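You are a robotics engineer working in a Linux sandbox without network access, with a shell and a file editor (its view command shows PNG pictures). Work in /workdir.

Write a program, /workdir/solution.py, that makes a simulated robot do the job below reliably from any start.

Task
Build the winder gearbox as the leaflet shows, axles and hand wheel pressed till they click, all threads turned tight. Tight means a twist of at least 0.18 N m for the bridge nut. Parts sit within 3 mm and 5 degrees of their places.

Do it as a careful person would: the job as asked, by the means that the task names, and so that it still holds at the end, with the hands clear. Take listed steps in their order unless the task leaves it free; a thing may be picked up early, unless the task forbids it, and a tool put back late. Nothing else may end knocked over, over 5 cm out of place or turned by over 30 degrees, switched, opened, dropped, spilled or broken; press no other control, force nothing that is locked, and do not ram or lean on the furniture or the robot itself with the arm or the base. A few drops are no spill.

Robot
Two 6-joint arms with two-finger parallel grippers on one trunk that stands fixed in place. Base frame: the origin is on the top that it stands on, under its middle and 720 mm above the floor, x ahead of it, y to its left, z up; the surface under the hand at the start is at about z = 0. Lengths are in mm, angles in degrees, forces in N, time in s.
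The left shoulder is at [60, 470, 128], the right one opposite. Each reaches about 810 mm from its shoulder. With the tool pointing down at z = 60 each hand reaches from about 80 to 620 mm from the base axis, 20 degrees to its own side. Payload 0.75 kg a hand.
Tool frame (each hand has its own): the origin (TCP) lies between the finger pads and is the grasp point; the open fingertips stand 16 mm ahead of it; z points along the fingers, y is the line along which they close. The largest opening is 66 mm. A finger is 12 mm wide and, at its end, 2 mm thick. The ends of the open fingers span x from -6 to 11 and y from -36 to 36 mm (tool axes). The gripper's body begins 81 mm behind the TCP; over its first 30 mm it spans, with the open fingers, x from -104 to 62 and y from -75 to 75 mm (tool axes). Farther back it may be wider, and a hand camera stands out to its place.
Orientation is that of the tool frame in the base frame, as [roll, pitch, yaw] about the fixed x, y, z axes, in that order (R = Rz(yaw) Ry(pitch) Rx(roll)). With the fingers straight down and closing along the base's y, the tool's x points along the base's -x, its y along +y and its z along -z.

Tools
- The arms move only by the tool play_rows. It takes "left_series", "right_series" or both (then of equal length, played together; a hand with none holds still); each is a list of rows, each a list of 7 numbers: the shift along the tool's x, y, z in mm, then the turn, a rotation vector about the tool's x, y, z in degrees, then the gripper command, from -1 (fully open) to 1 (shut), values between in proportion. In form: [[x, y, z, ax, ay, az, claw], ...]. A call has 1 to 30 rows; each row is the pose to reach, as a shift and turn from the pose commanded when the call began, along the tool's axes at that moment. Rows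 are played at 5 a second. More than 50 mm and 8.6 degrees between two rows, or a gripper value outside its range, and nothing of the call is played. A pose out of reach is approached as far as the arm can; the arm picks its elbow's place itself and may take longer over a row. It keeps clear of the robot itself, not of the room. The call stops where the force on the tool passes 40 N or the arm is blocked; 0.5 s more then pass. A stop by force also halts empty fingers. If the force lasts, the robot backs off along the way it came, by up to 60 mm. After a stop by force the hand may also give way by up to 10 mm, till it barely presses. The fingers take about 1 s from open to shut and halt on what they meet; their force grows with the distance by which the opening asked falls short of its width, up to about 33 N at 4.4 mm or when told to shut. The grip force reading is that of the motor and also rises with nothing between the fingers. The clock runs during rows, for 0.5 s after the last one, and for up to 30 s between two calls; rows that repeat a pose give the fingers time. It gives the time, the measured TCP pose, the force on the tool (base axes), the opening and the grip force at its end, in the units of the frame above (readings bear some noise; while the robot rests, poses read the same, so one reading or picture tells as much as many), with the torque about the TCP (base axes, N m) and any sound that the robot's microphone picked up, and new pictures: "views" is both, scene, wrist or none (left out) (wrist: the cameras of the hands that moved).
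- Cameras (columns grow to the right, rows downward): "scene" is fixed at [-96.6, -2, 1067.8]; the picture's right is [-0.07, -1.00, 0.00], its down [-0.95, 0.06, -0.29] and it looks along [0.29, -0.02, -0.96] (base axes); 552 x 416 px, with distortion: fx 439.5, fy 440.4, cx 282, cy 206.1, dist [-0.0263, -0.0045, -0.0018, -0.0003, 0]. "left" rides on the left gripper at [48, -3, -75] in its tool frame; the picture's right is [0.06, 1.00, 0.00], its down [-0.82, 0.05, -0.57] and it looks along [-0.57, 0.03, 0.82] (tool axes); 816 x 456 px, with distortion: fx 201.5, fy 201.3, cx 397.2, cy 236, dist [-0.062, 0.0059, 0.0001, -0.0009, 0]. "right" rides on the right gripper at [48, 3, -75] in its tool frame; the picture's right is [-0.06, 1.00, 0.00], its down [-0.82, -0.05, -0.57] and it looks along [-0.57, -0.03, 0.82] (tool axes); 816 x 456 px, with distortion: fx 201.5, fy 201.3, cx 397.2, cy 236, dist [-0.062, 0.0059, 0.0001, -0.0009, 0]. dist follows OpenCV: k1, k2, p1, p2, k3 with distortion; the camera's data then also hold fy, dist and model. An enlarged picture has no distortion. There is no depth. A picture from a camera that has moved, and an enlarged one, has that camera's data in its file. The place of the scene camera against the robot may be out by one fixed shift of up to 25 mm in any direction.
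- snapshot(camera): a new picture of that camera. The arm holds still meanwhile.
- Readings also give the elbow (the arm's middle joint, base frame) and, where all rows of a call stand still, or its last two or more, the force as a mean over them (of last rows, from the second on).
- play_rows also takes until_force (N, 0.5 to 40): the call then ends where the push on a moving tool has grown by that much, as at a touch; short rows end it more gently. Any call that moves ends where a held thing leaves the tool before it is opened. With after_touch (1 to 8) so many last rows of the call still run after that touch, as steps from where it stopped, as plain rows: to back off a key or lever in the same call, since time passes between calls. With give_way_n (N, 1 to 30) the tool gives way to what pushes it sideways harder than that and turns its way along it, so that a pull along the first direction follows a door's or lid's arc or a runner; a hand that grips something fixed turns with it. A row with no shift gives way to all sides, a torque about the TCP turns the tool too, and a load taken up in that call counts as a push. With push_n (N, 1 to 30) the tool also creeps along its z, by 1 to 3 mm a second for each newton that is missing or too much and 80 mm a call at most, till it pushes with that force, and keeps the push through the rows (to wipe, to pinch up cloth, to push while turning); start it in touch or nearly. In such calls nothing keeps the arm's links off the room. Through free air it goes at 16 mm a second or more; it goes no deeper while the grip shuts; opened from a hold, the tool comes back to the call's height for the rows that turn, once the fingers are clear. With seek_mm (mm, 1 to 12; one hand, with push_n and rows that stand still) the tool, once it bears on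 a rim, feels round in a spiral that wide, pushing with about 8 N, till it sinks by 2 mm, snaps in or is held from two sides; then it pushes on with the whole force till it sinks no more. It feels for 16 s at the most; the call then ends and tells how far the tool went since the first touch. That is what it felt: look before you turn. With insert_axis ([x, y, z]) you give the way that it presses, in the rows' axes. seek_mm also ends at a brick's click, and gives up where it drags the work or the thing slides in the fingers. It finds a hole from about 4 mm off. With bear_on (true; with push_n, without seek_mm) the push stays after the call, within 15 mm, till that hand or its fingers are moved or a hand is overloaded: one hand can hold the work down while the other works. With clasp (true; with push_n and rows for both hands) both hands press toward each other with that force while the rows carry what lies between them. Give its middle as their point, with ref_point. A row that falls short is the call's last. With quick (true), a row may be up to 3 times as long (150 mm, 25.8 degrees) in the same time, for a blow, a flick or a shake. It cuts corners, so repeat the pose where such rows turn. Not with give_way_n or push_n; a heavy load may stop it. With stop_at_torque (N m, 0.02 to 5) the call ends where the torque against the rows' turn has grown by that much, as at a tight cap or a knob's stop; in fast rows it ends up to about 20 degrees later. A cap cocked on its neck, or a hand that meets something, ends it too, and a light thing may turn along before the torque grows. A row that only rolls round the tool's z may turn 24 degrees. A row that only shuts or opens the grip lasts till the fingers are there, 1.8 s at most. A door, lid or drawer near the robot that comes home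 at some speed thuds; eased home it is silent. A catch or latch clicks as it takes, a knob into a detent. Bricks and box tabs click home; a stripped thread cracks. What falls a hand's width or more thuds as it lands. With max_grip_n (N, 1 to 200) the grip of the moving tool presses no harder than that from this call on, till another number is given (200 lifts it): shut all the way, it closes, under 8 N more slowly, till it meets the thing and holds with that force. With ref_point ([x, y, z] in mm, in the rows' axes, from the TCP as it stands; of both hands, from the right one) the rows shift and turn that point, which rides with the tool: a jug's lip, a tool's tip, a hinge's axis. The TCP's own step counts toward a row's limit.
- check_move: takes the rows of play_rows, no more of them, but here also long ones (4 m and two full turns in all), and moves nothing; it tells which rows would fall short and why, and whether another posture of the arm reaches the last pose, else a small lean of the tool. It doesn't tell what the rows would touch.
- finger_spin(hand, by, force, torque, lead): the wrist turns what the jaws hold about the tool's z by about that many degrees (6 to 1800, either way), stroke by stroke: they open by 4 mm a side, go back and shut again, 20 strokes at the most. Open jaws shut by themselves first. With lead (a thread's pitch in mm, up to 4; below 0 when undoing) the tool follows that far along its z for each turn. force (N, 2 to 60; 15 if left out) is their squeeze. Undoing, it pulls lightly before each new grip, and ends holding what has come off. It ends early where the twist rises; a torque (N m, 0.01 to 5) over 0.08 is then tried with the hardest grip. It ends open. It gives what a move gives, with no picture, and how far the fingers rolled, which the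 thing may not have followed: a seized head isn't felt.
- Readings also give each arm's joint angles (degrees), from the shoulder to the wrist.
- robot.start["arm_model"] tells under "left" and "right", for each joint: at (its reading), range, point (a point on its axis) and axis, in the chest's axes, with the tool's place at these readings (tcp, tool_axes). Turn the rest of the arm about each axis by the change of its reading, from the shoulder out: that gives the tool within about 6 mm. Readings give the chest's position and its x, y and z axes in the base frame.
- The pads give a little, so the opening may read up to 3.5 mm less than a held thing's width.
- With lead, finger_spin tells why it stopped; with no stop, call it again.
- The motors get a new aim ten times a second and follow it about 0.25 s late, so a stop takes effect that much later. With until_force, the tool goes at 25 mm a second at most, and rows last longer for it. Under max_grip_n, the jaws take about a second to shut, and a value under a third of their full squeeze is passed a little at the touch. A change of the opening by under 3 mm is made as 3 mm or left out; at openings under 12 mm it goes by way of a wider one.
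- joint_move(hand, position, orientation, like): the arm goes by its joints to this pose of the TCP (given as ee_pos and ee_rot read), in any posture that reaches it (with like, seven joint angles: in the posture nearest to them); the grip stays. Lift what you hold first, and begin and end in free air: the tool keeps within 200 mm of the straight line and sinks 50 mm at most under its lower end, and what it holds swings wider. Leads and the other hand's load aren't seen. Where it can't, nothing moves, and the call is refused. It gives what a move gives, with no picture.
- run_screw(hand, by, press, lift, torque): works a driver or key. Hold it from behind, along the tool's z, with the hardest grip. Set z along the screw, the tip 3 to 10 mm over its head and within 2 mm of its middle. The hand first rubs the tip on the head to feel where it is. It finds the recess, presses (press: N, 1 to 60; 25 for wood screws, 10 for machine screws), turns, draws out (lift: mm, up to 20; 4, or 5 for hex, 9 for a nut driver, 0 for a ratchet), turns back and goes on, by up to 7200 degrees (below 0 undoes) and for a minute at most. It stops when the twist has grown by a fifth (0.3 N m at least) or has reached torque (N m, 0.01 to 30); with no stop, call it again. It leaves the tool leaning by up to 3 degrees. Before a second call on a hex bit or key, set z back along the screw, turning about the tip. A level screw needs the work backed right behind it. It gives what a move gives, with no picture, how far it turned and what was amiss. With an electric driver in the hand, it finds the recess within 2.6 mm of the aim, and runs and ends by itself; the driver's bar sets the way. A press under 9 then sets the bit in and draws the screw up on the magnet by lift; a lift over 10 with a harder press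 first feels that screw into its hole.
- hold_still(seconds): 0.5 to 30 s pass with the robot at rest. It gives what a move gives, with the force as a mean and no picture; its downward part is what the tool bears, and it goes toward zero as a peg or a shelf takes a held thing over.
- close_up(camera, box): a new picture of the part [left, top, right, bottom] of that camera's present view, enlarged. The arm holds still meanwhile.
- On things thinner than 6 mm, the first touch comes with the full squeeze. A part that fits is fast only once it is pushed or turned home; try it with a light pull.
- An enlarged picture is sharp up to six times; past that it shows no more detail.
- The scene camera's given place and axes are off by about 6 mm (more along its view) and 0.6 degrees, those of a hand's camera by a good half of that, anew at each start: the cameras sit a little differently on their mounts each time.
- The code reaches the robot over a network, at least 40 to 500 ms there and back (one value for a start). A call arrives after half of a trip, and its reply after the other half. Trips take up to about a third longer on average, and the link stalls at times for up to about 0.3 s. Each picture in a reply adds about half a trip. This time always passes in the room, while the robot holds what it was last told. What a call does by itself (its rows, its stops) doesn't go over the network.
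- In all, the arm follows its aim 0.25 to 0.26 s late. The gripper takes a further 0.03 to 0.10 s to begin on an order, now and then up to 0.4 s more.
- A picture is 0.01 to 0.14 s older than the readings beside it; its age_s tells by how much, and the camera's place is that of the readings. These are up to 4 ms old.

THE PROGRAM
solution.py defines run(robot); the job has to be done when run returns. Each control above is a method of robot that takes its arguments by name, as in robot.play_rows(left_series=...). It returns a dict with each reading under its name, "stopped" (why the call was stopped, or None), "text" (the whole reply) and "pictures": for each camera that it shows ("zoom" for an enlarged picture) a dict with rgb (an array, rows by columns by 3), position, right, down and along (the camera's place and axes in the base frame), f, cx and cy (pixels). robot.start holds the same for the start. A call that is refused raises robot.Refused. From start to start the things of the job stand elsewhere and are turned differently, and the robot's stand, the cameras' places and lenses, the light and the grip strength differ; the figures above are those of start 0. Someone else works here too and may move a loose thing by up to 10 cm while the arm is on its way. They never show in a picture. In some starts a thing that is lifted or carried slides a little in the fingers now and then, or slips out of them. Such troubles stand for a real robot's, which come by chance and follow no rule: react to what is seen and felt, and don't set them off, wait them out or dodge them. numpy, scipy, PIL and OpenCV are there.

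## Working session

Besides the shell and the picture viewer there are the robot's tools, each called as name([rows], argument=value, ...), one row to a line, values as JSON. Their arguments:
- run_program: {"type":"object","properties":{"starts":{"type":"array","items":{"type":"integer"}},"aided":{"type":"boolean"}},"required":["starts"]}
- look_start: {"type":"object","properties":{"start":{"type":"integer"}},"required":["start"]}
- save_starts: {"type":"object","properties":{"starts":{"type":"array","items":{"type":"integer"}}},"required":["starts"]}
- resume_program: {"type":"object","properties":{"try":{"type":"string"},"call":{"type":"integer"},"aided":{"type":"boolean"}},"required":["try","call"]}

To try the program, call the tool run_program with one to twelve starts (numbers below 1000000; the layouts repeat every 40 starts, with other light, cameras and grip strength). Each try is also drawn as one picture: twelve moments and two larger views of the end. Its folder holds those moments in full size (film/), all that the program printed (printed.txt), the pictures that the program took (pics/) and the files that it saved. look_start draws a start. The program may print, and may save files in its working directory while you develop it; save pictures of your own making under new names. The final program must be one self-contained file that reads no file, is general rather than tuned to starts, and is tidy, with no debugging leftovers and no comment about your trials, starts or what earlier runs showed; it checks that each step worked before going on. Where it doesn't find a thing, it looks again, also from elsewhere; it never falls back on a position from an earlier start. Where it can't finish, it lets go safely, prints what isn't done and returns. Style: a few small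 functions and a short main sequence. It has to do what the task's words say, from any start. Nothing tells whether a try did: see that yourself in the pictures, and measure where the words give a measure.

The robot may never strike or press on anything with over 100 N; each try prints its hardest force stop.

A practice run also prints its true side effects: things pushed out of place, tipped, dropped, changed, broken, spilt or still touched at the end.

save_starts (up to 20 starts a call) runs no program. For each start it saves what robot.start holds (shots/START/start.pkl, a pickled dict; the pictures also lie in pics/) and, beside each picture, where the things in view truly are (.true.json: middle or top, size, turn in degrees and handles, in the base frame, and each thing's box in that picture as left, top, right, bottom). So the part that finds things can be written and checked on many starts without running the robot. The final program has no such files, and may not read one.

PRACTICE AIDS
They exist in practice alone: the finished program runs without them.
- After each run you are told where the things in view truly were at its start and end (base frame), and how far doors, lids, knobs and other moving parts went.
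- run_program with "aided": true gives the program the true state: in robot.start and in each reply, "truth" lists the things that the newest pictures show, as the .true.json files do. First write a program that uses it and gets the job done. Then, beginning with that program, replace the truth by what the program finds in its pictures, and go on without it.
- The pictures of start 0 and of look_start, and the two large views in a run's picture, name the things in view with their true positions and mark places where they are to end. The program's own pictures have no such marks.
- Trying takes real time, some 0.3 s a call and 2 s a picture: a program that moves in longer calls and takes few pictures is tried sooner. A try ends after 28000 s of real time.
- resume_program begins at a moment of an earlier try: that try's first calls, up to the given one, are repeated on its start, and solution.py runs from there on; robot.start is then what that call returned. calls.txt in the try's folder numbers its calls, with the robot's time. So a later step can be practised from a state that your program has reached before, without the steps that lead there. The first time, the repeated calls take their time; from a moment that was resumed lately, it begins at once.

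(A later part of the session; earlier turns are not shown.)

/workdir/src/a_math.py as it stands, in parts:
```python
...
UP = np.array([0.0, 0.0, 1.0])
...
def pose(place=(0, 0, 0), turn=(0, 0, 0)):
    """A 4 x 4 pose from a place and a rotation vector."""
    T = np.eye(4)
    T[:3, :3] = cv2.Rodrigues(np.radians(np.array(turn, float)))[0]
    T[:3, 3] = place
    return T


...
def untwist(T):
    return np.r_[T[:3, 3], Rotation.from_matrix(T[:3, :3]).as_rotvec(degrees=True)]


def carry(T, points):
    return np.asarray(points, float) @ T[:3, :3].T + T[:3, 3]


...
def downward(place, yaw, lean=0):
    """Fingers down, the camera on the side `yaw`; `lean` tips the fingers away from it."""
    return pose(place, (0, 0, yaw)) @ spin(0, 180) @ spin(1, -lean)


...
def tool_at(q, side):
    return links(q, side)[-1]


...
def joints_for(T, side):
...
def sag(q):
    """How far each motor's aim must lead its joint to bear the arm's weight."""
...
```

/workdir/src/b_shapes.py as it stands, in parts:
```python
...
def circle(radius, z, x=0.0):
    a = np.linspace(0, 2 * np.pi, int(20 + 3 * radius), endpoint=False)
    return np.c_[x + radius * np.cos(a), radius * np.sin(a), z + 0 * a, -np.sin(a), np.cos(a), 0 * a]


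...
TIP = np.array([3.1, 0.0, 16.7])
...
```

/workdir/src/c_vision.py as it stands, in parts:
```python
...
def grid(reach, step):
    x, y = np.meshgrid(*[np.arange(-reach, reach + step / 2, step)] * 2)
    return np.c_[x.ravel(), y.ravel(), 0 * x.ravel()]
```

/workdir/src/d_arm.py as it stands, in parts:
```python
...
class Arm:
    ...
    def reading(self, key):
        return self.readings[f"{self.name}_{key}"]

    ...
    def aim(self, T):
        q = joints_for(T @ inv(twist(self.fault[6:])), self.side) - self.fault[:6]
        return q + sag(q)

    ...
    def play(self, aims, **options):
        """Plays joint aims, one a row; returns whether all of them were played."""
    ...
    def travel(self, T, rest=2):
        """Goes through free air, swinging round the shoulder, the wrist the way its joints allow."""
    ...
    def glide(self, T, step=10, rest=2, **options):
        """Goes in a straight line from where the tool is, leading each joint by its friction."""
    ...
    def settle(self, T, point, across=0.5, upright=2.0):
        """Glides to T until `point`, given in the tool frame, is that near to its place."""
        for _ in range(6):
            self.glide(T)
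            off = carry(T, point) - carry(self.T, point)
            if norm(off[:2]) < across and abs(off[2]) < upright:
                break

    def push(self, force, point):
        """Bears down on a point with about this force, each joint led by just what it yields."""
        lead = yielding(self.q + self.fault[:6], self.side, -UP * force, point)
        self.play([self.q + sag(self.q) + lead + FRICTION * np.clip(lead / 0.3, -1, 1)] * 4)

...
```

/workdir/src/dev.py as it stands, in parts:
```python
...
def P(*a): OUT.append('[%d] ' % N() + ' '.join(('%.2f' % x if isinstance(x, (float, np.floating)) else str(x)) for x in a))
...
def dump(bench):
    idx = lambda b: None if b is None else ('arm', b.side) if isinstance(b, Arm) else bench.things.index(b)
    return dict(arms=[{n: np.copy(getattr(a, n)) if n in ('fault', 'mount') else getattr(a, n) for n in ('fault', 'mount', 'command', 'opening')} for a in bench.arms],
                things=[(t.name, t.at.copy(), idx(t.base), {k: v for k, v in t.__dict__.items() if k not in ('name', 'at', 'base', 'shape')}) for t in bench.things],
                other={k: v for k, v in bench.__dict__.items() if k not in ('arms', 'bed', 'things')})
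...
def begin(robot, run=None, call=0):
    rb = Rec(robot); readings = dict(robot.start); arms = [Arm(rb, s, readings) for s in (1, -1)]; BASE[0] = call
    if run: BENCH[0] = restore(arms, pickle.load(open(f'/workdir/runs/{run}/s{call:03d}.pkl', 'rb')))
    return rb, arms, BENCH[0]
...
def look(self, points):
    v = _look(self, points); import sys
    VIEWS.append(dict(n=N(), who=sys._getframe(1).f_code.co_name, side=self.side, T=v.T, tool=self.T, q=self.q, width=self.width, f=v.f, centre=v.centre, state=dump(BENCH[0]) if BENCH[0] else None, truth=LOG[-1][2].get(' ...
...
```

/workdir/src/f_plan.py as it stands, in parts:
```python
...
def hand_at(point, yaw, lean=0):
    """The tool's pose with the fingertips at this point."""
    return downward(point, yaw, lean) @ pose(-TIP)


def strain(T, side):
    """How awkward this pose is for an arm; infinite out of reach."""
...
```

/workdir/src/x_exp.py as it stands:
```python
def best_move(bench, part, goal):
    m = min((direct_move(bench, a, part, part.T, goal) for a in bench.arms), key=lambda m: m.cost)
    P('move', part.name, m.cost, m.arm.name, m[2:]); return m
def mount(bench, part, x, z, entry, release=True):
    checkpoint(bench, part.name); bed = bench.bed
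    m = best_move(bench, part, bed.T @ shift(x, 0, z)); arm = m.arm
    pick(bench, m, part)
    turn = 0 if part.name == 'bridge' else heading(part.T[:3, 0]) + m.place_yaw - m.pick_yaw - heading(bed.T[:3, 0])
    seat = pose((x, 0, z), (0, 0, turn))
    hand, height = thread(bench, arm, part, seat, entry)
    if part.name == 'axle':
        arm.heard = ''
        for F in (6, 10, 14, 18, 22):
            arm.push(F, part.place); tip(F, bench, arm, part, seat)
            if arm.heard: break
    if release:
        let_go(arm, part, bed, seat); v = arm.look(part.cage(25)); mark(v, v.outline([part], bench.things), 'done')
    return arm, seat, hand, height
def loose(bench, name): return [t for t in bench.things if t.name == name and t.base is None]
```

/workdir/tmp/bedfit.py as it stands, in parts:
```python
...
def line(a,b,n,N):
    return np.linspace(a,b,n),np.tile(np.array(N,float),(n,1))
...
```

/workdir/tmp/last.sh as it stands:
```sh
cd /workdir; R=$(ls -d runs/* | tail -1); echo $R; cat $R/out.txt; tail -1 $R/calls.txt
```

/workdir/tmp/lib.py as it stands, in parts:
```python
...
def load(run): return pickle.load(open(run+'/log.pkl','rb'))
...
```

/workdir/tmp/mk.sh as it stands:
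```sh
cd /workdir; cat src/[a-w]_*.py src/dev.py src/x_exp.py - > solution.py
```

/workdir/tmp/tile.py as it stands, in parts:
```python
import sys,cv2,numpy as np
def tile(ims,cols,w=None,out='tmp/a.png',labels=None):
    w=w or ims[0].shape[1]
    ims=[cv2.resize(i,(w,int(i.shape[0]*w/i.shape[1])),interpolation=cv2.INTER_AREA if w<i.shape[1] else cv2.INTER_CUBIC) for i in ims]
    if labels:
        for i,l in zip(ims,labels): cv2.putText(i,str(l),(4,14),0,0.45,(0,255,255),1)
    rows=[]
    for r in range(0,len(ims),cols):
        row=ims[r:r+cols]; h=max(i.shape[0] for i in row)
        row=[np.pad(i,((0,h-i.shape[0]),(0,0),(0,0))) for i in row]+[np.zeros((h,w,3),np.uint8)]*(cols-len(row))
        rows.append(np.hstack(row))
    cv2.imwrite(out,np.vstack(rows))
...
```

```bash
cd /workdir; sh tmp/last.sh
```

```text
runs/018_start0
[169] grip  [-0.13 -0.17 56.28]
[170] heard: pop
[171] tangential 1 [-0.14 -0.    0.2 ] lead [ 0.06  0.05 -0.03  0.11 -0.07 -0.1 ] F [-0.7, 1.0, -2.5] [-0.08, -0.12, 0.07]
[172] tangential 2 [ 0.04 -0.67  0.94] lead [ 0.11  0.15 -0.02  0.21  0.01 -0.18] F [-1.5, 1.5, -0.3] [0.05, -0.08, 0.09]
[173] tangential 3 [ 0.14 -0.67  1.04] lead [ 0.19  0.2  -0.07  0.21  0.01 -0.1 ] F [-2.0, 1.6, -0.7] [0.04, -0.07, 0.1]
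[174] tangential 4 [ 0.43 -0.58  1.14] lead [ 0.24  0.25 -0.12  0.23  0.   -0.16] F [-2.0, 2.1, -1.5] [0.02, -0.08, 0.06]
[175] tangential 5 [ 0.53 -0.68  1.14] lead [ 0.32  0.28 -0.16  0.23  0.02 -0.08] F [-2.1, 1.8, -0.7] [-0.04, -0.06, 0.08]
[176] tangential 6 [0.63 0.06 1.27] lead [ 0.38  0.38 -0.29  0.18 -0.05  0.  ] F [-3.6, 5.9, -2.4] [-0.14, 0.07, -0.03]
[177] tangential 7 [0.87 0.16 1.37] lead [ 0.48  0.46 -0.39  0.08  0.    0.16] F [-3.4, 5.0, -2.1] [-0.16, 0.08, -0.06]
[178] tangential 8 [1.39 0.08 2.09] lead [ 0.53  0.46 -0.24  0.04 -0.24  0.13] F [-5.0, 7.9, -0.9] [-0.15, 0.07, 0.0]
[179] tangential 9 [ 1.48 -0.02  2.19] lead [ 0.62  0.5  -0.27  0.04 -0.25  0.21] F [-4.8, 7.6, -1.3] [-0.08, 0.01, -0.01]
[180] tangential 10 [ 1.58 -0.11  2.29] lead [ 0.7   0.53 -0.3   0.03 -0.25  0.4 ] F [-5.1, 5.7, -1.3] [-0.02, 0.07, 0.09]
[181] tangential 11 [ 1.78 -0.11  2.29] lead [ 0.77  0.57 -0.35  0.03 -0.23  0.47] F [-5.5, 5.5, -0.4] [-0.01, 0.09, 0.06]
[182] tangential 12 [ 2.17 -0.22  2.59] lead [ 0.81  0.6  -0.33  0.04 -0.29  0.41] F [-6.4, 8.4, -0.6] [-0.07, 0.01, 0.07]
[183] tangential 13 [ 2.36 -0.22  2.69] lead [ 0.88  0.64 -0.38  0.04 -0.29  0.47] F [-6.3, 7.9, -1.7] [-0.07, 0.0, 0.05]
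[184] tangential 14 [ 2.46 -0.32  2.69] lead [ 0.96  0.67 -0.42  0.04 -0.27  0.56] F [-6.2, 7.2, -1.8] [-0.03, 0.03, 0.05]
[186] [('gearbox bed', [213.0, 37.0, 39.0], -102.0, 0), ('gear axle', [229.0, 108.0, 40.0], -165.0, 2), ('gear axle', [220.0, 72.0, 38.0], -119.0, 0), ('gear axle', [213.0, 37.0, 38.0], -120.0, 0), ('gear axle', [205.0, 1.0, 38.0], -120.0, 0)]
[188] radial 1 [ 0.05 -0.1   0.  ] lead [ 0.09 -0.1   0.15 -0.11 -0.    0.14] F [3.5, -7.2, 0.1] [0.13, 0.16, -0.02]
[189] radial 2 [-0.03  0.03 -0.35] lead [ 0.14 -0.06  0.02 -0.12  0.31  0.2 ] F [4.2, -8.5, 0.5] [0.15, 0.14, -0.06]
[190] radial 3 [-0.69  1.63  0.04] lead [ 0.14 -0.08  0.12 -0.05 -0.13  0.16] F [1.1, -1.1, -2.7] [-0.17, -0.1, 0.01]
[191] radial 4 [-0.69  1.63  0.13] lead [ 0.18 -0.18  0.29 -0.05 -0.2   0.2 ] F [1.0, -3.0, -0.2] [0.01, 0.05, 0.01]
[192] radial 5 [-0.69  1.73  0.24] lead [ 0.22 -0.26  0.44 -0.04 -0.26  0.24] F [2.7, -7.2, -1.4] [0.08, 0.03, 0.02]
[193] radial 6 [-0.79  1.73  0.04] lead [ 0.27 -0.38  0.56 -0.05 -0.27  0.29] F [3.7, -8.5, 0.7] [0.04, 0.05, 0.04]
[194] radial 7 [-0.79  1.83  0.04] lead [ 0.31 -0.47  0.7  -0.04 -0.31  0.33] F [3.5, -9.3, -0.8] [0.09, 0.06, 0.03]
[195] radial 8 [-0.86  2.    0.01] lead [ 0.38 -0.47  0.68 -0.11 -0.17  0.42] F [4.2, -9.9, -0.8] [0.05, 0.0, 0.07]
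[196] radial 9 [-1.15  2.2  -0.29] lead [ 0.45 -0.54  0.74 -0.11 -0.14  0.49] F [3.0, -10.3, -0.1] [0.04, 0.0, 0.05]
[197] radial 10 [-1.27  2.77 -0.11] lead [ 0.45 -0.48  0.69 -0.05 -0.07  0.36] F [3.9, -10.7, -0.5] [0.13, -0.01, 0.05]
[198] radial 11 [-1.36  2.76 -0.11] lead [ 0.5  -0.59  0.83 -0.04 -0.11  0.31] F [3.5, -12.4, 0.5] [0.1, -0.01, 0.06]
[199] radial 12 [-1.38  2.83 -0.14] lead [ 0.52 -0.62  0.89  0.01 -0.03  0.31] F [3.6, -11.4, -0.4] [0.07, 0.0, 0.05]
[200] radial 13 [-1.59  2.8  -0.07] lead [ 0.57 -0.66  0.95  0.05  0.03  0.33] F [4.1, -12.5, -0.4] [0.08, -0.02, 0.06]
[201] radial 14 [-2.4   3.13 -0.02] lead [ 0.65 -0.54  0.79  0.15  0.25  0.27] F [4.7, -13.2, -2.0] [0.06, -0.02, 0.06]
[203] [('gearbox bed', [212.0, 37.0, 39.0], -102.0, 0), ('gear axle', [228.0, 109.0, 42.0], -166.0, 2), ('gear axle', [220.0, 73.0, 38.0], -119.0, 0), ('gear axle', [212.0, 37.0, 38.0], -120.0, 0), ('gear axle', [205.0, 2.0, 38.0], -119.0, 0)]
[205] twist 1 [-0.17  0.02  0.1 ] lead [ 0.01  0.02 -0.01  0.03 -0.02 -0.4 ] F [0.4, 1.0, -2.2] [-0.02, -0.12, -0.12]
[206] twist 2 [-0.28  0.02  0.17] lead [ 0.01  0.1  -0.1   0.05  0.1  -0.12] F [0.9, 0.5, -2.2] [0.03, -0.06, -0.12]
[207] twist 3 [-0.35  0.03  0.27] lead [ 0.01  0.11 -0.1   0.08  0.08 -0.53] F [0.0, 1.0, -0.9] [-0.01, -0.07, -0.14]
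[208] twist 4 [-0.44 -0.04  0.37] lead [ 0.03  0.12 -0.1   0.06  0.08 -0.31] F [0.3, 0.6, -0.9] [0.02, -0.04, -0.11]
[209] twist 5 [-0.53 -0.03  0.37] lead [ 0.04  0.14 -0.12  0.07  0.1  -0.3 ] F [0.2, 0.8, -0.7] [-0.05, -0.08, -0.09]
[210] twist 6 [-0.72 -0.12  0.37] lead [ 0.07  0.14 -0.13  0.07  0.11 -0.28] F [0.3, 0.8, -1.7] [-0.02, -0.09, -0.16]
[211] twist 7 [-0.81 -0.11  0.37] lead [ 0.08  0.16 -0.16  0.06  0.14 -0.17] F [0.1, -1.4, -0.4] [0.16, 0.03, -0.11]
[212] twist 8 [-0.89 -0.2   0.46] lead [ 0.09  0.17 -0.15  0.09  0.13 -0.58] F [0.5, -0.6, -0.4] [0.17, 0.01, -0.12]
[214] [('gearbox bed', [212.0, 37.0, 39.0], -102.0, 0), ('gear axle', [228.0, 109.0, 42.0], -165.0, 2), ('gear axle', [220.0, 73.0, 38.0], -119.0, 0), ('gear axle', [212.0, 37.0, 38.0], -120.0, 0), ('gear axle', [205.0, 2.0, 38.0], -119.0, 0)]
[216] pull 1 [-0.34  0.2   0.1 ] lead [-0.02 -0.08 -0.18  0.11  0.22 -0.07] F [-0.3, 0.8, -3.3] [-0.1, -0.11, 0.06]
[217] pull 2 [-0.52  0.77  0.36] lead [ 0.02 -0.2  -0.28  0.01  0.25  0.01] F [0.0, -0.6, -4.0] [-0.17, 0.04, -0.06]
[218] pull 3 [-0.12  1.3   0.88] lead [-0.05 -0.28 -0.37 -0.03  0.32 -0.03] F [1.0, -1.0, -4.9] [-0.21, -0.02, -0.02]
[219] pull 4 [-0.2   1.73  1.41] lead [-0.04 -0.34 -0.49 -0.08  0.41  0.01] F [0.3, -1.5, -5.2] [-0.13, -0.06, -0.11]
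[220] pull 5 [-0.61  1.99  1.87] lead [-0.   -0.49 -0.5  -0.07  0.34  0.04] F [0.5, -1.5, -5.6] [-0.14, 0.03, -0.09]
[221] pull 6 [-0.69  2.62  2.9 ] lead [-0.01 -0.48 -0.61 -0.11  0.35 -0.05] F [2.8, -0.7, -4.9] [-0.15, -0.06, -0.07]
[222] pull 7 [-0.77  2.85  4.22] lead [ 0.01 -0.51 -0.61 -0.16  0.28  0.11] F [1.3, -1.0, -6.1] [-0.14, -0.06, -0.04]
[223] pull 8 [-0.84  2.65  6.12] lead [ 0.04 -0.5  -0.54 -0.17  0.2   0.14] F [0.3, -1.5, -5.3] [-0.08, -0.02, -0.02]
[224] pull 9 [-0.74  2.84  7.22] lead [ 0.01 -0.5  -0.62 -0.17  0.29  0.12] F [0.5, -1.0, -6.0] [-0.11, 0.01, -0.1]
[225] pull 10 [-0.81  2.44  9.32] lead [ 0.05 -0.51 -0.48 -0.17  0.16  0.17] F [-0.3, -1.0, -4.7] [-0.11, -0.03, -0.12]
[226] pull 11 [-0.81  2.7  10.69] lead [ 0.01 -0.41 -0.64 -0.13  0.31  0.12] F [-0.1, -1.9, -5.2] [-0.12, -0.05, -0.06]
[227] pull 12 [-1.    2.9  11.59] lead [ 0.03 -0.41 -0.77 -0.13  0.44  0.03] F [0.9, -0.8, -5.7] [-0.13, -0.02, -0.06]
[229] [('gearbox bed', [212.0, 37.0, 39.0], -102.0, 0), ('gear axle', [229.0, 105.0, 49.0], -165.0, 5), ('gear axle', [220.0, 73.0, 38.0], -119.0, 0), ('gear axle', [212.0, 37.0, 38.0], -120.0, 0), ('gear axle', [205.0, 2.0, 38.0], -119.0, 0)]
[229] ===== end t 399.00
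229 399.4 s snapshot
```

```bash
cd /workdir; sh tmp/mk.sh <<'EOF'
@guarded
def run(robot):
    rb, arms, bench = begin(robot, '017_start0', 166); A = arms[0]; bed = bench.bed
    ax = sorted([t for t in bench.things if t.name == 'axle' and t.base is bed], key=lambda t: t.at[0, 3])
    def truth(p):
        r = rb.snapshot(camera='left'); P([(x['name'], x['centre'], x['yaw'], x['tilt']) for x in r['truth'] if 'axle' in x['name'] and norm(np.array(x['centre'][:2]) - p[:2]) < 20 or 'bed' in x['name']])
    A.opening = 0
    for t, d, off in zip(ax[1:], ([1, 0, 0], [0, 1, 0], [-1, 0, 0], [0, -1, 0]), ((0, 0), (1, 0), (0, 2), (-1, 1))):
        p = t.place + UP * 64; d = np.array(d, float); H = lambda v: hand_at(p + v, 90)
        gap = 9 if d[0] else 11
        A.travel(H(UP * 15 - d * gap), rest=3); A.settle(H(-UP * 5 - d * gap), TIP); A.heard = ''
        v = A.look(carry(pose(p), box0 := [(x, y, 0) for x in (-10, 10) for y in (-10, 10)]))
        for i in np.arange(1, 14, 0.7):
            q = A.aim(H(-UP * 5 - d * (gap - i))); A.play([q]); P('side', i, carry(A.T, TIP) - p, 'lead', A.command - sag(A.q) - A.q, 'F', A.reading('ft_force'))
            if A.heard: break
        A.glide(H(-UP * 5 - d * gap), rest=0); A.glide(H(UP * 10 - d * gap), rest=2); truth(p); A.heard = ''
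        o = np.array([*off, 0]); A.settle(H(UP * 5 + o), TIP); A.glide(H(-UP * 1.5 + o), step=2); P('touch', carry(A.T, TIP) - p, A.reading('ft_force'))
        for F in (6, 10, 14, 18):
            if 'snap' in A.heard: break
            A.push(F, carry(A.T, TIP)); P('push', F, A.reading('ft_force'), carry(A.T, TIP) - p)
        A.glide(pose(UP * 10) @ A.T); truth(p)
EOF
```

```text
(no output)
```

resume_program(try="017_start0", call=166, aided=true)

```text
start 0: the program ran to its end; ended at 503 s after 142 calls; force stops 0; side effects: none; picture: runs/019_start0/film.png
truly, at the start (base frame, mm): gearbox bed middle [213.0, 36.0, 39.0], turned -102.0 degrees; short spacer middle [295.0, 310.0, 4.0], turned 98.0 degrees; medium spacer middle [298.0, 371.0, 9.0], turned 66.0 degrees; long spacer middle [132.0, 202.0, 13.0], turned 2.0 degrees; input gear middle [182.0, -403.0, 34.0], turned -75.0 degrees; double gear middle [333.0, -167.0, 9.0], turned -42.0 degrees; double gear middle [87.0, -269.0, 9.0], turned -8.0 degrees; double gear middle [109.0, -156.0, 9.0], turned 8.0 degrees; output gear middle [277.0, -267.0, 10.0], turned 142.0 degrees; pillar middle [207.0, 362.0, 24.0], turned 174.0 degrees; pillar middle [308.0, 188.0, 24.0], turned 51.0 degrees; gearbox bridge middle [350.0, 40.0, 15.0], turned -90.0 degrees; gear axle middle [355.0, 391.0, 38.0], turned -90.0 degrees; gear axle middle [355.0, 353.0, 38.0], turned -90.0 degrees; gear axle middle [355.0, 315.0, 38.0], turned -90.0 degrees; gear axle middle [355.0, 277.0, 38.0], turned -90.0 degrees
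truly, at the end (base frame, mm): gearbox bed middle [213.0, 37.0, 39.0], turned -102.0 degrees; short spacer middle [295.0, 310.0, 4.0], turned 98.0 degrees; medium spacer middle [298.0, 371.0, 9.0], turned 66.0 degrees; long spacer middle [132.0, 202.0, 13.0], turned 2.0 degrees; input gear middle [182.0, -403.0, 34.0], turned -75.0 degrees; double gear middle [333.0, -167.0, 9.0], turned -42.0 degrees; double gear middle [87.0, -269.0, 9.0], turned -8.0 degrees; double gear middle [109.0, -156.0, 9.0], turned 8.0 degrees; output gear middle [277.0, -267.0, 10.0], turned 142.0 degrees; pillar middle [308.0, 188.0, 24.0], turned 51.0 degrees; gearbox bridge middle [350.0, 40.0, 15.0], turned -90.0 degrees; gear axle middle [220.0, 72.0, 38.0], turned -117.0 degrees; gear axle middle [213.0, 37.0, 38.0], turned -120.0 degrees; gear axle middle [205.0, 1.0, 38.0], turned -119.0 degrees; gear axle middle [197.0, -35.0, 38.0], turned -117.0 degrees; hand wheel middle [295.0, -440.0, 8.0], turned 177.0 degrees
```

```bash
cd /workdir; sh tmp/last.sh
```

```text
runs/019_start0
[175] side 1.00 [-8.41  0.94 -4.65] lead [ 0.1   0.13 -0.13 -0.19 -0.11  0.2 ] F [-0.3, 0.1, -0.9]
[176] side 1.70 [-8.31  0.94 -4.55] lead [ 0.17  0.17 -0.18 -0.19 -0.11  0.27] F [-1.0, 2.7, -2.1]
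[177] side 2.40 [-8.23  0.8  -4.47] lead [ 0.24  0.25 -0.29 -0.15  0.01  0.32] F [-1.4, 3.8, -2.5]
[178] side 3.10 [-8.13  0.7  -4.28] lead [ 0.32  0.29 -0.3  -0.15 -0.01  0.4 ] F [-2.8, 3.2, -2.3]
[179] side 3.80 [-8.02  0.5  -3.68] lead [ 0.4   0.33 -0.24 -0.15 -0.11  0.49] F [-3.9, 5.8, -2.3]
[180] side 4.50 [-7.82  0.4  -3.58] lead [ 0.47  0.36 -0.25 -0.15 -0.12  0.56] F [-3.7, 5.7, -1.0]
[181] side 5.20 [-6.52  0.37 -3.2 ] lead [ 0.42  0.42 -0.28 -0.2  -0.04  0.54] F [-2.2, 6.9, -1.3]
[182] side 5.90 [-6.42  0.27 -3.1 ] lead [ 0.5   0.45 -0.3  -0.2  -0.04  0.62] F [-3.5, 6.5, -1.3]
[183] side 6.60 [-5.16  0.46 -2.51] lead [ 0.41  0.49 -0.24 -0.19 -0.15  0.42] F [-3.6, 7.4, -2.1]
[184] side 7.30 [-4.87  0.13 -2.24] lead [ 0.46  0.54 -0.26 -0.15 -0.09  0.46] F [-3.7, 6.8, -0.6]
[185] side 8.00 [-3.71  0.53 -2.04] lead [ 0.38  0.59 -0.29 -0.13 -0.11  0.37] F [-4.0, 6.1, -0.8]
[186] side 8.70 [-3.52  0.43 -1.94] lead [ 0.45  0.61 -0.31 -0.13 -0.11  0.44] F [-2.9, 5.8, -1.0]
[187] side 9.40 [-2.4   0.09 -0.97] lead [ 0.44  0.69 -0.21 -0.19 -0.15  0.46] F [-4.1, 7.6, -0.7]
[188] side 10.10 [-1.91 -0.11 -0.97] lead [ 0.47  0.67 -0.19 -0.19 -0.16  0.49] F [-3.1, 5.7, 0.2]
[189] side 10.80 [-1.44  0.06 -0.89] lead [ 0.47  0.77 -0.34 -0.14 -0.03  0.47] F [-3.4, 6.2, 1.1]
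[190] side 11.50 [-0.86 -0.04 -1.  ] lead [ 0.49  0.76 -0.33 -0.14 -0.02  0.49] F [-4.4, 7.1, 0.5]
[191] side 12.20 [ 1.07  0.7  -1.77] lead [ 0.31  0.68 -0.38 -0.16  0.    0.31] F [-4.6, 6.9, -0.9]
[192] side 12.90 [ 1.37  0.29 -1.57] lead [ 0.37  0.65 -0.29 -0.16 -0.05  0.38] F [-3.9, 9.0, -1.1]
[193] side 13.60 [ 1.57  0.19 -1.47] lead [ 0.44  0.68 -0.31 -0.15 -0.06  0.45] F [-4.6, 7.9, -1.3]
[194] heard: pop
[196] [('gearbox bed', [213.0, 37.0, 39.0], -102.0, 0), ('gear axle', [220.0, 72.0, 38.0], -117.0, 1)]
[203] touch [ 0.69 -0.14 -0.22] [1.3, 0.1, 3.5]
[204] push 6 [1.0, -0.4, 7.2] [-0.39  1.87 -2.64]
[205] heard: snap
[205] push 10 [0.5, -2.7, 13.7] [-0.9   1.5  -2.69]
[207] [('gearbox bed', [213.0, 37.0, 39.0], -102.0, 0), ('gear axle', [220.0, 72.0, 38.0], -117.0, 0)]
[211] side 1.00 [ -0.62 -10.5   -3.72] lead [ 0.16  0.16 -0.   -0.16  0.04  0.35] F [-0.9, -0.6, -1.1]
[212] side 1.70 [ -0.53 -10.5   -3.72] lead [ 0.17  0.03  0.21 -0.15 -0.05  0.37] F [0.3, -1.0, -1.6]
[213] side 2.40 [ -0.57 -10.5   -3.72] lead [ 0.16 -0.11  0.45 -0.05 -0.17  0.31] F [1.6, -6.5, 0.0]
[214] side 3.10 [ -0.77 -10.06  -5.09] lead [ 0.21 -0.3   0.47 -0.08 -0.11  0.37] F [2.3, -8.0, 0.0]
[215] side 3.80 [-0.87 -9.03 -5.46] lead [ 0.22 -0.32  0.44 -0.11 -0.14  0.39] F [2.4, -10.9, -0.2]
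[216] side 4.50 [-0.89 -9.06 -5.49] lead [ 0.24 -0.38  0.54 -0.08 -0.08  0.39] F [2.6, -10.4, -0.5]
[217] side 5.20 [-1.44 -8.85 -7.49] lead [ 0.27 -0.58  0.46  0.03  0.16  0.38] F [3.2, -14.5, 0.5]
[218] side 5.90 [-1.54 -8.65 -7.49] lead [ 0.3  -0.67  0.59  0.03  0.11  0.41] F [3.1, -14.8, -0.4]
[219] side 6.60 [-1.75 -8.42 -7.44] lead [ 0.31 -0.6   0.49  0.1   0.33  0.29] F [3.2, -15.6, -1.4]
[220] side 7.30 [-1.95 -8.42 -7.44] lead [ 0.37 -0.71  0.67  0.1   0.26  0.34] F [2.5, -16.0, -0.3]
[221] side 8.00 [-2.25 -8.05 -7.27] lead [ 0.4  -0.67  0.65  0.14  0.35  0.36] F [3.7, -15.7, -1.6]
[222] side 8.70 [-2.46 -7.98 -7.19] lead [ 0.43 -0.7   0.71  0.17  0.41  0.38] F [3.2, -15.5, -1.2]
[223] side 9.40 [-3.53 -7.14 -7.27] lead [ 0.48 -0.73  0.73  0.34  0.26  0.46] F [2.6, -14.5, -0.4]
[224] side 10.10 [-4.02 -5.71 -6.94] lead [ 0.53 -0.61  0.62  0.3   0.17  0.52] F [2.6, -14.2, -1.1]
[225] side 10.80 [-4.13 -3.98 -7.1 ] lead [ 0.51 -0.51  0.4   0.28  0.17  0.41] F [2.2, -13.1, -1.0]
[226] side 11.50 [-4.52 -2.31 -7.64] lead [ 0.55 -0.49  0.25  0.22  0.1   0.36] F [2.2, -12.6, 0.2]
[227] side 12.20 [-4.42 -2.21 -7.64] lead [ 0.56 -0.6   0.43  0.22  0.03  0.38] F [2.0, -12.4, 0.1]
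[228] side 12.90 [-4.62 -0.78 -7.51] lead [ 0.57 -0.52  0.32  0.19 -0.04  0.4 ] F [3.0, -12.9, -0.1]
[229] side 13.60 [-4.44 -0.18 -7.71] lead [ 0.55 -0.56  0.35  0.2  -0.02  0.37] F [2.2, -13.1, -0.9]
[232] [('gearbox bed', [213.0, 37.0, 39.0], -102.0, 0), ('gear axle', [213.0, 37.0, 38.0], -120.0, 0)]
[235] touch [ 1.2   0.3  -1.68] [0.6, 0.7, 3.6]
[236] push 6 [0.1, -1.3, 8.3] [ 0.95  0.41 -2.78]
[237] push 10 [0.0, -0.5, 12.6] [ 0.99  0.37 -2.81]
[238] push 14 [1.0, 0.5, 17.7] [ 0.89  0.27 -2.81]
[239] push 18 [3.1, -6.3, 23.1] [ 0.87  0.02 -2.87]
[241] [('gearbox bed', [213.0, 37.0, 39.0], -102.0, 0), ('gear axle', [213.0, 37.0, 38.0], -120.0, 0)]
[245] side 1.00 [ 8.62  0.61 -5.31] lead [-0.11  0.08 -0.19  0.05  0.14  0.09] F [-0.4, 3.6, -0.6]
[246] side 1.70 [ 8.63  0.74 -5.18] lead [-0.18 -0.   -0.03  0.02 -0.04  0.03] F [-1.9, 4.9, -1.4]
[247] side 2.40 [ 8.53  0.74 -5.08] lead [-0.25 -0.03  0.04  0.02 -0.08 -0.04] F [0.6, 2.2, -1.9]
[248] side 3.10 [ 8.43  0.64 -4.98] lead [-0.31 -0.08  0.14  0.01 -0.13  0.  ] F [-0.6, 1.0, -1.4]
[249] side 3.80 [ 8.34  0.54 -4.88] lead [-0.37 -0.13  0.25  0.01 -0.18 -0.06] F [0.7, 1.0, -0.6]
[250] side 4.50 [ 7.65  0.11 -5.01] lead [-0.37 -0.15  0.25  0.04 -0.07 -0.07] F [3.1, -7.4, 1.5]
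[251] side 5.20 [ 6.88 -0.3  -4.81] lead [-0.35 -0.2   0.39  0.03 -0.15 -0.04] F [2.5, -5.6, 1.1]
[252] side 5.90 [ 6.1  -0.5  -4.81] lead [-0.33 -0.24  0.44  0.02 -0.17 -0.02] F [2.7, -6.2, 0.6]
[253] side 6.60 [ 5.81 -0.5  -4.91] lead [-0.37 -0.26  0.47  0.02 -0.17 -0.07] F [2.5, -6.7, 0.5]
[254] side 7.30 [ 4.84 -0.8  -5.01] lead [-0.33 -0.31  0.53  0.01 -0.17 -0.02] F [3.3, -7.8, 0.2]
[255] side 8.00 [ 4.83 -0.16 -5.87] lead [-0.42 -0.34  0.41 -0.02 -0.12  0.  ] F [4.3, -9.4, 1.2]
[256] side 8.70 [ 4.73 -0.16 -5.97] lead [-0.48 -0.38  0.46 -0.02 -0.13 -0.07] F [4.5, -9.3, 1.3]
[257] side 9.40 [ 4.73 -0.16 -5.87] lead [-0.56 -0.42  0.53 -0.03 -0.17 -0.04] F [4.1, -8.2, 1.4]
[258] side 10.10 [ 4.63 -0.06 -6.07] lead [-0.63 -0.44  0.53 -0.04 -0.14 -0.01] F [5.0, -10.4, 0.8]
[259] side 10.80 [ 4.67 -0.06 -6.07] lead [-0.67 -0.46  0.57 -0.14 -0.12 -0.02] F [5.3, -9.7, 0.9]
[260] heard: pop
[260] side 11.50 [ 1.62 -0.34 -6.64] lead [-0.43 -0.5   0.52 -0.07 -0.16 -0.1 ] F [3.8, -9.2, 0.7]
[263] [('gearbox bed', [213.0, 37.0, 39.0], -102.0, 0), ('gear axle', [203.0, 0.0, 38.0], -119.0, 4)]
[270] touch [-0.43  2.37 -2.09] [-1.5, 2.1, 3.1]
[271] heard: snap
[271] push 6 [-0.7, 6.4, 6.3] [ 1.16  3.72 -3.05]
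[273] [('gearbox bed', [213.0, 37.0, 39.0], -102.0, 0), ('gear axle', [205.0, 1.0, 38.0], -119.0, 0)]
[277] side 1.00 [ 0.4  11.25 -2.94] lead [-0.09  0.55 -0.55  0.03  0.26 -0.01] F [-2.5, 12.1, -1.9]
[278] side 1.70 [ 0.4  11.14 -2.44] lead [-0.11  0.69 -0.71  0.03  0.27 -0.02] F [-2.5, 10.1, -1.8]
[279] side 2.40 [ 0.61  9.57 -0.51] lead [-0.13  0.74 -0.42  0.09  0.12 -0.14] F [-3.6, 12.5, -2.2]
[280] side 3.10 [ 0.62  9.36 -0.31] lead [-0.14  0.86 -0.58  0.09  0.17 -0.16] F [-2.6, 14.4, -1.8]
[281] side 3.80 [ 1.02  8.07 -0.81] lead [-0.17  0.69 -0.38  0.08  0.14 -0.18] F [-2.7, 14.7, -1.5]
[282] side 4.50 [ 0.92  8.06 -0.51] lead [-0.18  0.86 -0.62  0.08  0.21 -0.18] F [-3.1, 13.0, -1.2]
[283] side 5.20 [ 1.32  7.26 -0.32] lead [-0.22  0.82 -0.52  0.08  0.15 -0.22] F [-2.9, 13.2, -2.8]
[284] side 5.90 [ 1.22  7.16 -0.32] lead [-0.22  0.96 -0.76  0.08  0.25 -0.22] F [-4.3, 13.7, -1.6]
[285] side 6.60 [1.34 5.85 0.28] lead [-0.22  0.85 -0.45  0.08  0.05 -0.21] F [-4.1, 13.8, -1.6]
[286] side 7.30 [1.34 5.65 0.38] lead [-0.23  0.96 -0.63  0.08  0.12 -0.22] F [-1.9, 12.6, -0.6]
[287] side 8.00 [ 1.74  4.45 -0.23] lead [-0.26  0.8  -0.48  0.08  0.12 -0.24] F [-3.1, 14.2, -0.7]
[288] side 8.70 [ 1.74  4.15 -0.13] lead [-0.27  0.9  -0.62  0.08  0.18 -0.25] F [-2.7, 13.6, -1.7]
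[289] side 9.40 [ 2.15  2.95 -0.03] lead [-0.3   0.77 -0.38  0.08  0.06 -0.27] F [-3.1, 14.1, -1.4]
[290] side 10.10 [2.15 2.85 0.06] lead [-0.31  0.9  -0.6   0.07  0.15 -0.29] F [-3.1, 13.6, -1.1]
[291] side 10.80 [ 2.25  1.75 -0.24] lead [-0.31  0.8  -0.48  0.07  0.13 -0.28] F [-3.2, 14.2, -2.0]
[292] side 11.50 [ 2.36  0.95 -0.14] lead [-0.32  0.78 -0.42  0.06  0.1  -0.18] F [-2.9, 14.4, -0.3]
[293] side 12.20 [ 2.47 -0.06  0.15] lead [-0.32  0.71 -0.26  0.06 -0.   -0.18] F [-3.2, 14.4, -2.4]
[294] side 12.90 [ 2.37 -0.26  0.35] lead [-0.32  0.84 -0.44  0.06  0.06 -0.18] F [-3.6, 15.0, -2.2]
[295] side 13.60 [ 2.77 -1.26  0.55] lead [-0.36  0.76 -0.26  0.06 -0.04 -0.21] F [-2.9, 14.1, -2.0]
[296] heard: pop
[298] [('gearbox bed', [213.0, 37.0, 39.0], -102.0, 0), ('gear axle', [197.0, -33.0, 38.0], -117.0, 5)]
[305] touch [-0.75  1.   -1.18] [-0.4, -2.1, 3.5]
[306] heard: snap
[306] push 6 [0.7, -3.4, 6.7] [-0.71  0.38 -2.82]
[308] [('gearbox bed', [213.0, 37.0, 39.0], -102.0, 0), ('gear axle', [197.0, -35.0, 38.0], -117.0, 0)]
[308] ===== end t 501.90
308 502.4 s snapshot
```

```bash
cd /workdir; sh tmp/mk.sh <<'EOF'
@guarded
def run(robot):
    rb, arms, bench = begin(robot, '017_start0', 31); A = arms[1]; rng = np.random.default_rng(0); data = []
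    A.travel(downward((250, -330, 260), 180)); arms[0].travel(downward((250, 470, 230), 180))
    while len(data) < 420:
        if len(data) < 300:
            r, a = rng.uniform(105, 200), np.radians(rng.uniform(-115, 115)); xy = np.array([60 + r * np.cos(a), -470 + r * np.sin(a)])
        else:
            r, a = rng.uniform(90, 190), np.radians(rng.uniform(-80, 50)); xy = r * np.array([np.cos(a), np.sin(a)])
        yaw, lean, op = rng.uniform(0, 360), rng.choice([0, 0, 8, 16]), rng.choice([66, 28])
        Ts = [hand_at((*xy, z), yaw, lean) for z in (150, 100, 75, 50, 25, 5)]
        if max(strain(T, -1) for T in Ts) > 9: continue
        o = inv(tool_at(A.command, -1)); q = joints_for(Ts[0], -1); mids = [tool_at(A.command + (q - A.command) * s, -1) for s in (0.33, 0.66)]
        for m in mids: m[2, 3] = 260
        rows = [[*untwist(o @ T).tolist(), 1 - op / 33] for T in mids + Ts]
        try: r = robot.check_move(right_series=rows)
        except Exception as e: r = dict(text='EXC ' + str(e))
        data.append((xy, yaw, lean, op, Ts, r['text']))
    pickle.dump(data, open('probe.pkl', 'wb'))
EOF
```

```text
(no output)
```

resume_program(try="017_start0", call=31, aided=true)

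```text
start 0: the program ran to its end; ended at 268 s after 422 calls; force stops 0; side effects: none; picture: runs/020_start0/film.png
truly, at the start (base frame, mm): gearbox bed middle [213.0, 36.0, 39.0], turned -102.0 degrees; short spacer middle [295.0, 310.0, 4.0], turned 98.0 degrees; medium spacer middle [298.0, 371.0, 9.0], turned 66.0 degrees; long spacer middle [132.0, 202.0, 13.0], turned 2.0 degrees; input gear middle [182.0, -403.0, 34.0], turned -75.0 degrees; double gear middle [333.0, -167.0, 9.0], turned -42.0 degrees; double gear middle [87.0, -269.0, 9.0], turned -8.0 degrees; double gear middle [109.0, -156.0, 9.0], turned 8.0 degrees; output gear middle [277.0, -267.0, 10.0], turned 142.0 degrees; pillar middle [207.0, 362.0, 24.0], turned 174.0 degrees; pillar middle [308.0, 188.0, 24.0], turned 51.0 degrees; gearbox bridge middle [350.0, 40.0, 15.0], turned -90.0 degrees; gear axle middle [355.0, 391.0, 38.0], turned -90.0 degrees; gear axle middle [355.0, 353.0, 38.0], turned -90.0 degrees; gear axle middle [355.0, 315.0, 38.0], turned -90.0 degrees; gear axle middle [355.0, 277.0, 38.0], turned -90.0 degrees
truly, at the end (base frame, mm): gearbox bed middle [213.0, 36.0, 39.0], turned -102.0 degrees; short spacer middle [295.0, 310.0, 4.0], turned 98.0 degrees; medium spacer middle [298.0, 371.0, 9.0], turned 66.0 degrees; long spacer middle [132.0, 202.0, 13.0], turned 2.0 degrees; input gear middle [182.0, -403.0, 34.0], turned -75.0 degrees; double gear middle [333.0, -167.0, 9.0], turned -42.0 degrees; double gear middle [87.0, -269.0, 9.0], turned -8.0 degrees; double gear middle [109.0, -156.0, 9.0], turned 8.0 degrees; output gear middle [277.0, -267.0, 10.0], turned 142.0 degrees; pillar middle [207.0, 362.0, 24.0],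 turned 174.0 degrees; pillar middle [308.0, 188.0, 24.0], turned 51.0 degrees; gearbox bridge middle [350.0, 40.0, 15.0], turned -90.0 degrees; gear axle middle [355.0, 391.0, 38.0], turned -90.0 degrees; gear axle middle [355.0, 353.0, 38.0], turned -90.0 degrees; gear axle middle [355.0, 315.0, 38.0], turned -90.0 degrees; gear axle middle [355.0, 277.0, 38.0], turned -90.0 degrees
```

```bash
cd /workdir; sh tmp/last.sh; python3 - <<'EOF'
import pickle,numpy as np
D=pickle.load(open('/workdir/runs/020_start0/probe.pkl','rb'))
for d in D[:14]+D[300:306]: print(np.round(d[0]),round(d[1]),d[2],d[3],d[5][:420])
EOF
```

```text
runs/020_start0
[33] ===== end t 92.10
453 268.3 s check_move
[ 160. -602.] 15 0 66 right hand would fall short: row 7, 8 (row 7: the arm would meet the robot's body; short by 25.0 mm and 0.0 degrees; no clear posture reaches the last pose from here; it does with the tool turned by [15.0, 4.0, 0.0] degrees about the base axes)
[  44. -288.] 218 16 28 right hand would fall short: row 7, 8 (row 7: the arm would meet the robot's body; short by 11.0 mm and 0.0 degrees; no clear posture reaches the last pose from here; it does with the tool turned by [-11.0, -9.0, -4.0] degrees about the base axes)
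[  33. -316.] 294 8 66 right hand would fall short: row 8 (row 8: the arm would meet the robot's body; short by 5.0 mm and 0.0 degrees; no clear posture reaches the last pose from here; it does with the tool turned by [-5.0, -14.0, -1.0] degrees about the base axes)
[ 244. -439.] 108 0 66 every row is in reach
[  67. -577.] 241 8 28 right hand would fall short: row 5, 6, 7, 8 (row 5: the arm would meet the robot's body; short by 17.0 mm and 0.0 degrees; no clear posture reaches the last pose from here)
[ 200. -373.] 248 8 66 right hand would fall short: row 8 (row 8: the arm would meet the robot's body; short by 18.0 mm and 0.0 degrees; no clear posture reaches the last pose from here; it does with the tool turned by [-14.0, -6.0, -1.0] degrees about the base axes)
[ 134. -379.] 189 0 66 right hand would fall short: row 5, 6, 7, 8 (row 5: the arm would meet the robot's body; short by 11.0 mm and 0.0 degrees; no clear posture reaches the last pose from here)
[  61. -319.] 336 8 66 right hand would fall short: row 6, 7, 8 (row 6: the arm would meet the robot's body; short by 27.0 mm and 0.0 degrees; no clear posture reaches the last pose from here; it does with the tool turned by [-28.0, -11.0, 3.0] degrees about the base axes)
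[ 180. -574.] 214 8 66 right hand would fall short: row 6, 7, 8 (row 6: the arm would meet the robot's body; short by 22.0 mm and 0.0 degrees; no clear posture reaches the last pose from here; it does with the tool turned by [6.0, 29.0, 3.0] degrees about the base axes)
[  86. -360.] 283 0 66 right hand would fall short: row 5, 6, 7, 8 (row 5: the arm would meet the robot's body; short by 14.0 mm and 0.0 degrees; no clear posture reaches the last pose from here)
[  22. -654.] 121 8 66 every row is in reach
[ 111. -604.] 33 8 28 right hand would fall short: row 6, 7, 8 (row 6: the arm would meet the robot's body; short by 22.0 mm and 0.0 degrees; no clear posture reaches the last pose from here; it does with the tool turned by [29.0, -7.0, -3.0] degrees about the base axes)
[  58. -610.] 226 16 28 right hand would fall short: row 5, 6, 7, 8 (row 5: the arm would meet the robot's body; short by 12.0 mm and 0.0 degrees; no clear posture reaches the last pose from here; it does with the tool turned by [20.0, 21.0, 8.0] degrees about the base axes)
[  23. -328.] 180 0 66 right hand would fall short: row 5, 6, 7, 8 (row 5: the arm would meet the robot's body; short by 16.0 mm and 0.0 degrees; no clear posture reaches the last pose from here)
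[  76. -128.] 359 8 28 right hand would fall short: row 3, 4, 5, 6, 7, 8 (row 3: joint 6 at its end (1 is at the shoulder); short by 42.0 mm and 86.0 degrees; another posture of the arm reaches the last pose)
[96. 79.] 256 16 66 every row is in reach
[ 144. -112.] 115 8 66 every row is in reach
[  65. -146.] 18 0 28 right hand would fall short: row 3, 4, 5, 6, 7, 8 (row 3: joint 6 at its end (1 is at the shoulder); short by 36.0 mm and 73.0 degrees; another posture of the arm reaches the last pose)
[  59. -177.] 274 0 66 every row is in reach
[  67. -131.] 2 16 66 right hand would fall short: row 3, 4, 5, 6, 7, 8 (row 3: joint 6 at its end (1 is at the shoulder); short by 38.0 mm and 82.0 degrees; another posture of the arm reaches the last pose)
```

```bash
cd /workdir; cat > tmp/probe.py <<'EOF'
exec(open('/workdir/tmp/off.py').read()); exec(open('/workdir/src/f_plan.py').read())
import re
D=pickle.load(open('/workdir/runs/020_start0/probe.pkl','rb'))
S=[]
for k,(xy,yaw,lean,op,Ts,txt) in enumerate(D):
    m=re.search(r'\(row (\d+): ([^;]*); short by ([\d.]+)',txt)
    if not m: S+=[(k,T,op,0) for T in Ts]; continue
    row=int(m[1])-3
    if 'body' not in m[2] or row<0: continue
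    S+=[(k,T,op,0) for T in Ts[:row]]+[(k,Ts[row],op,1)]
print(len(S),sum(s[3] for s in S))
EOF
cat tmp/probe.py - > tmp/p2.py <<'EOF'
import matplotlib; matplotlib.use('Agg'); import matplotlib.pyplot as plt
fig,ax=plt.subplots(2,4,figsize=(20,10))
for j,(sel,c) in enumerate(((lambda k:k<300,(60,-470)),(lambda k:k>=300,(0,0)))):
  for i,zr in enumerate(((0,15),(15,60),(60,110),(110,200))):
    a=ax[j,i]; a.set_title(str(zr))
    for k,T,op,bad in S:
        z=carry(T,TIP)[2]
        if sel(k) and zr[0]<z<=zr[1]:
            p=carry(inv(T),(*c,z+(30 if zr[0]<15 else 60))); a.plot(p[0],p[1],('x' if op==66 else '+') if bad else '.',color='r' if bad else 'g')
    a.set_aspect(1); a.grid()
plt.tight_layout(); plt.savefig('tmp/a.png',dpi=90)
EOF
python3 tmp/p2.py
```

```text
1751 183Traceback (most recent call last):
  File "/workdir/tmp/p2.py", line 12, in <module>
    import matplotlib; matplotlib.use('Agg'); import matplotlib.pyplot as plt
    ^^^^^^^^^^^^^^^^^
ModuleNotFoundError: No module named 'matplotlib'
```

```bash
cd /workdir; cat tmp/probe.py - > tmp/p2.py <<'EOF'
ims=[]
for j,(sel,c) in enumerate(((lambda k:k<300,(60,-470)),(lambda k:k>=300,(0,0)))):
  for i,z0 in enumerate((5,25,50,75,100,150)):
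    im=np.full((480,480,3),255,np.uint8)
    for g in range(-200,201,50): cv2.line(im,(240+g,0),(240+g,480),(220,220,220)); cv2.line(im,(0,240+g),(480,240+g),(220,220,220))
    cv2.putText(im,str(z0),(5,20),0,.6,(0,0,0))
    for k,T,op,bad in S:
        z=carry(T,TIP)[2]
        if sel(k) and abs(z-z0)<1:
            p=carry(inv(T),(*c,z+80)); cv2.circle(im,(int(240+p[0]),int(240+p[1])),3,(0,0,255) if bad else (0,160,0),-1 if op==66 else 1)
    ims.append(im)
tile(ims,4)
EOF
python3 tmp/p2.py
```

```text
1751 183
```

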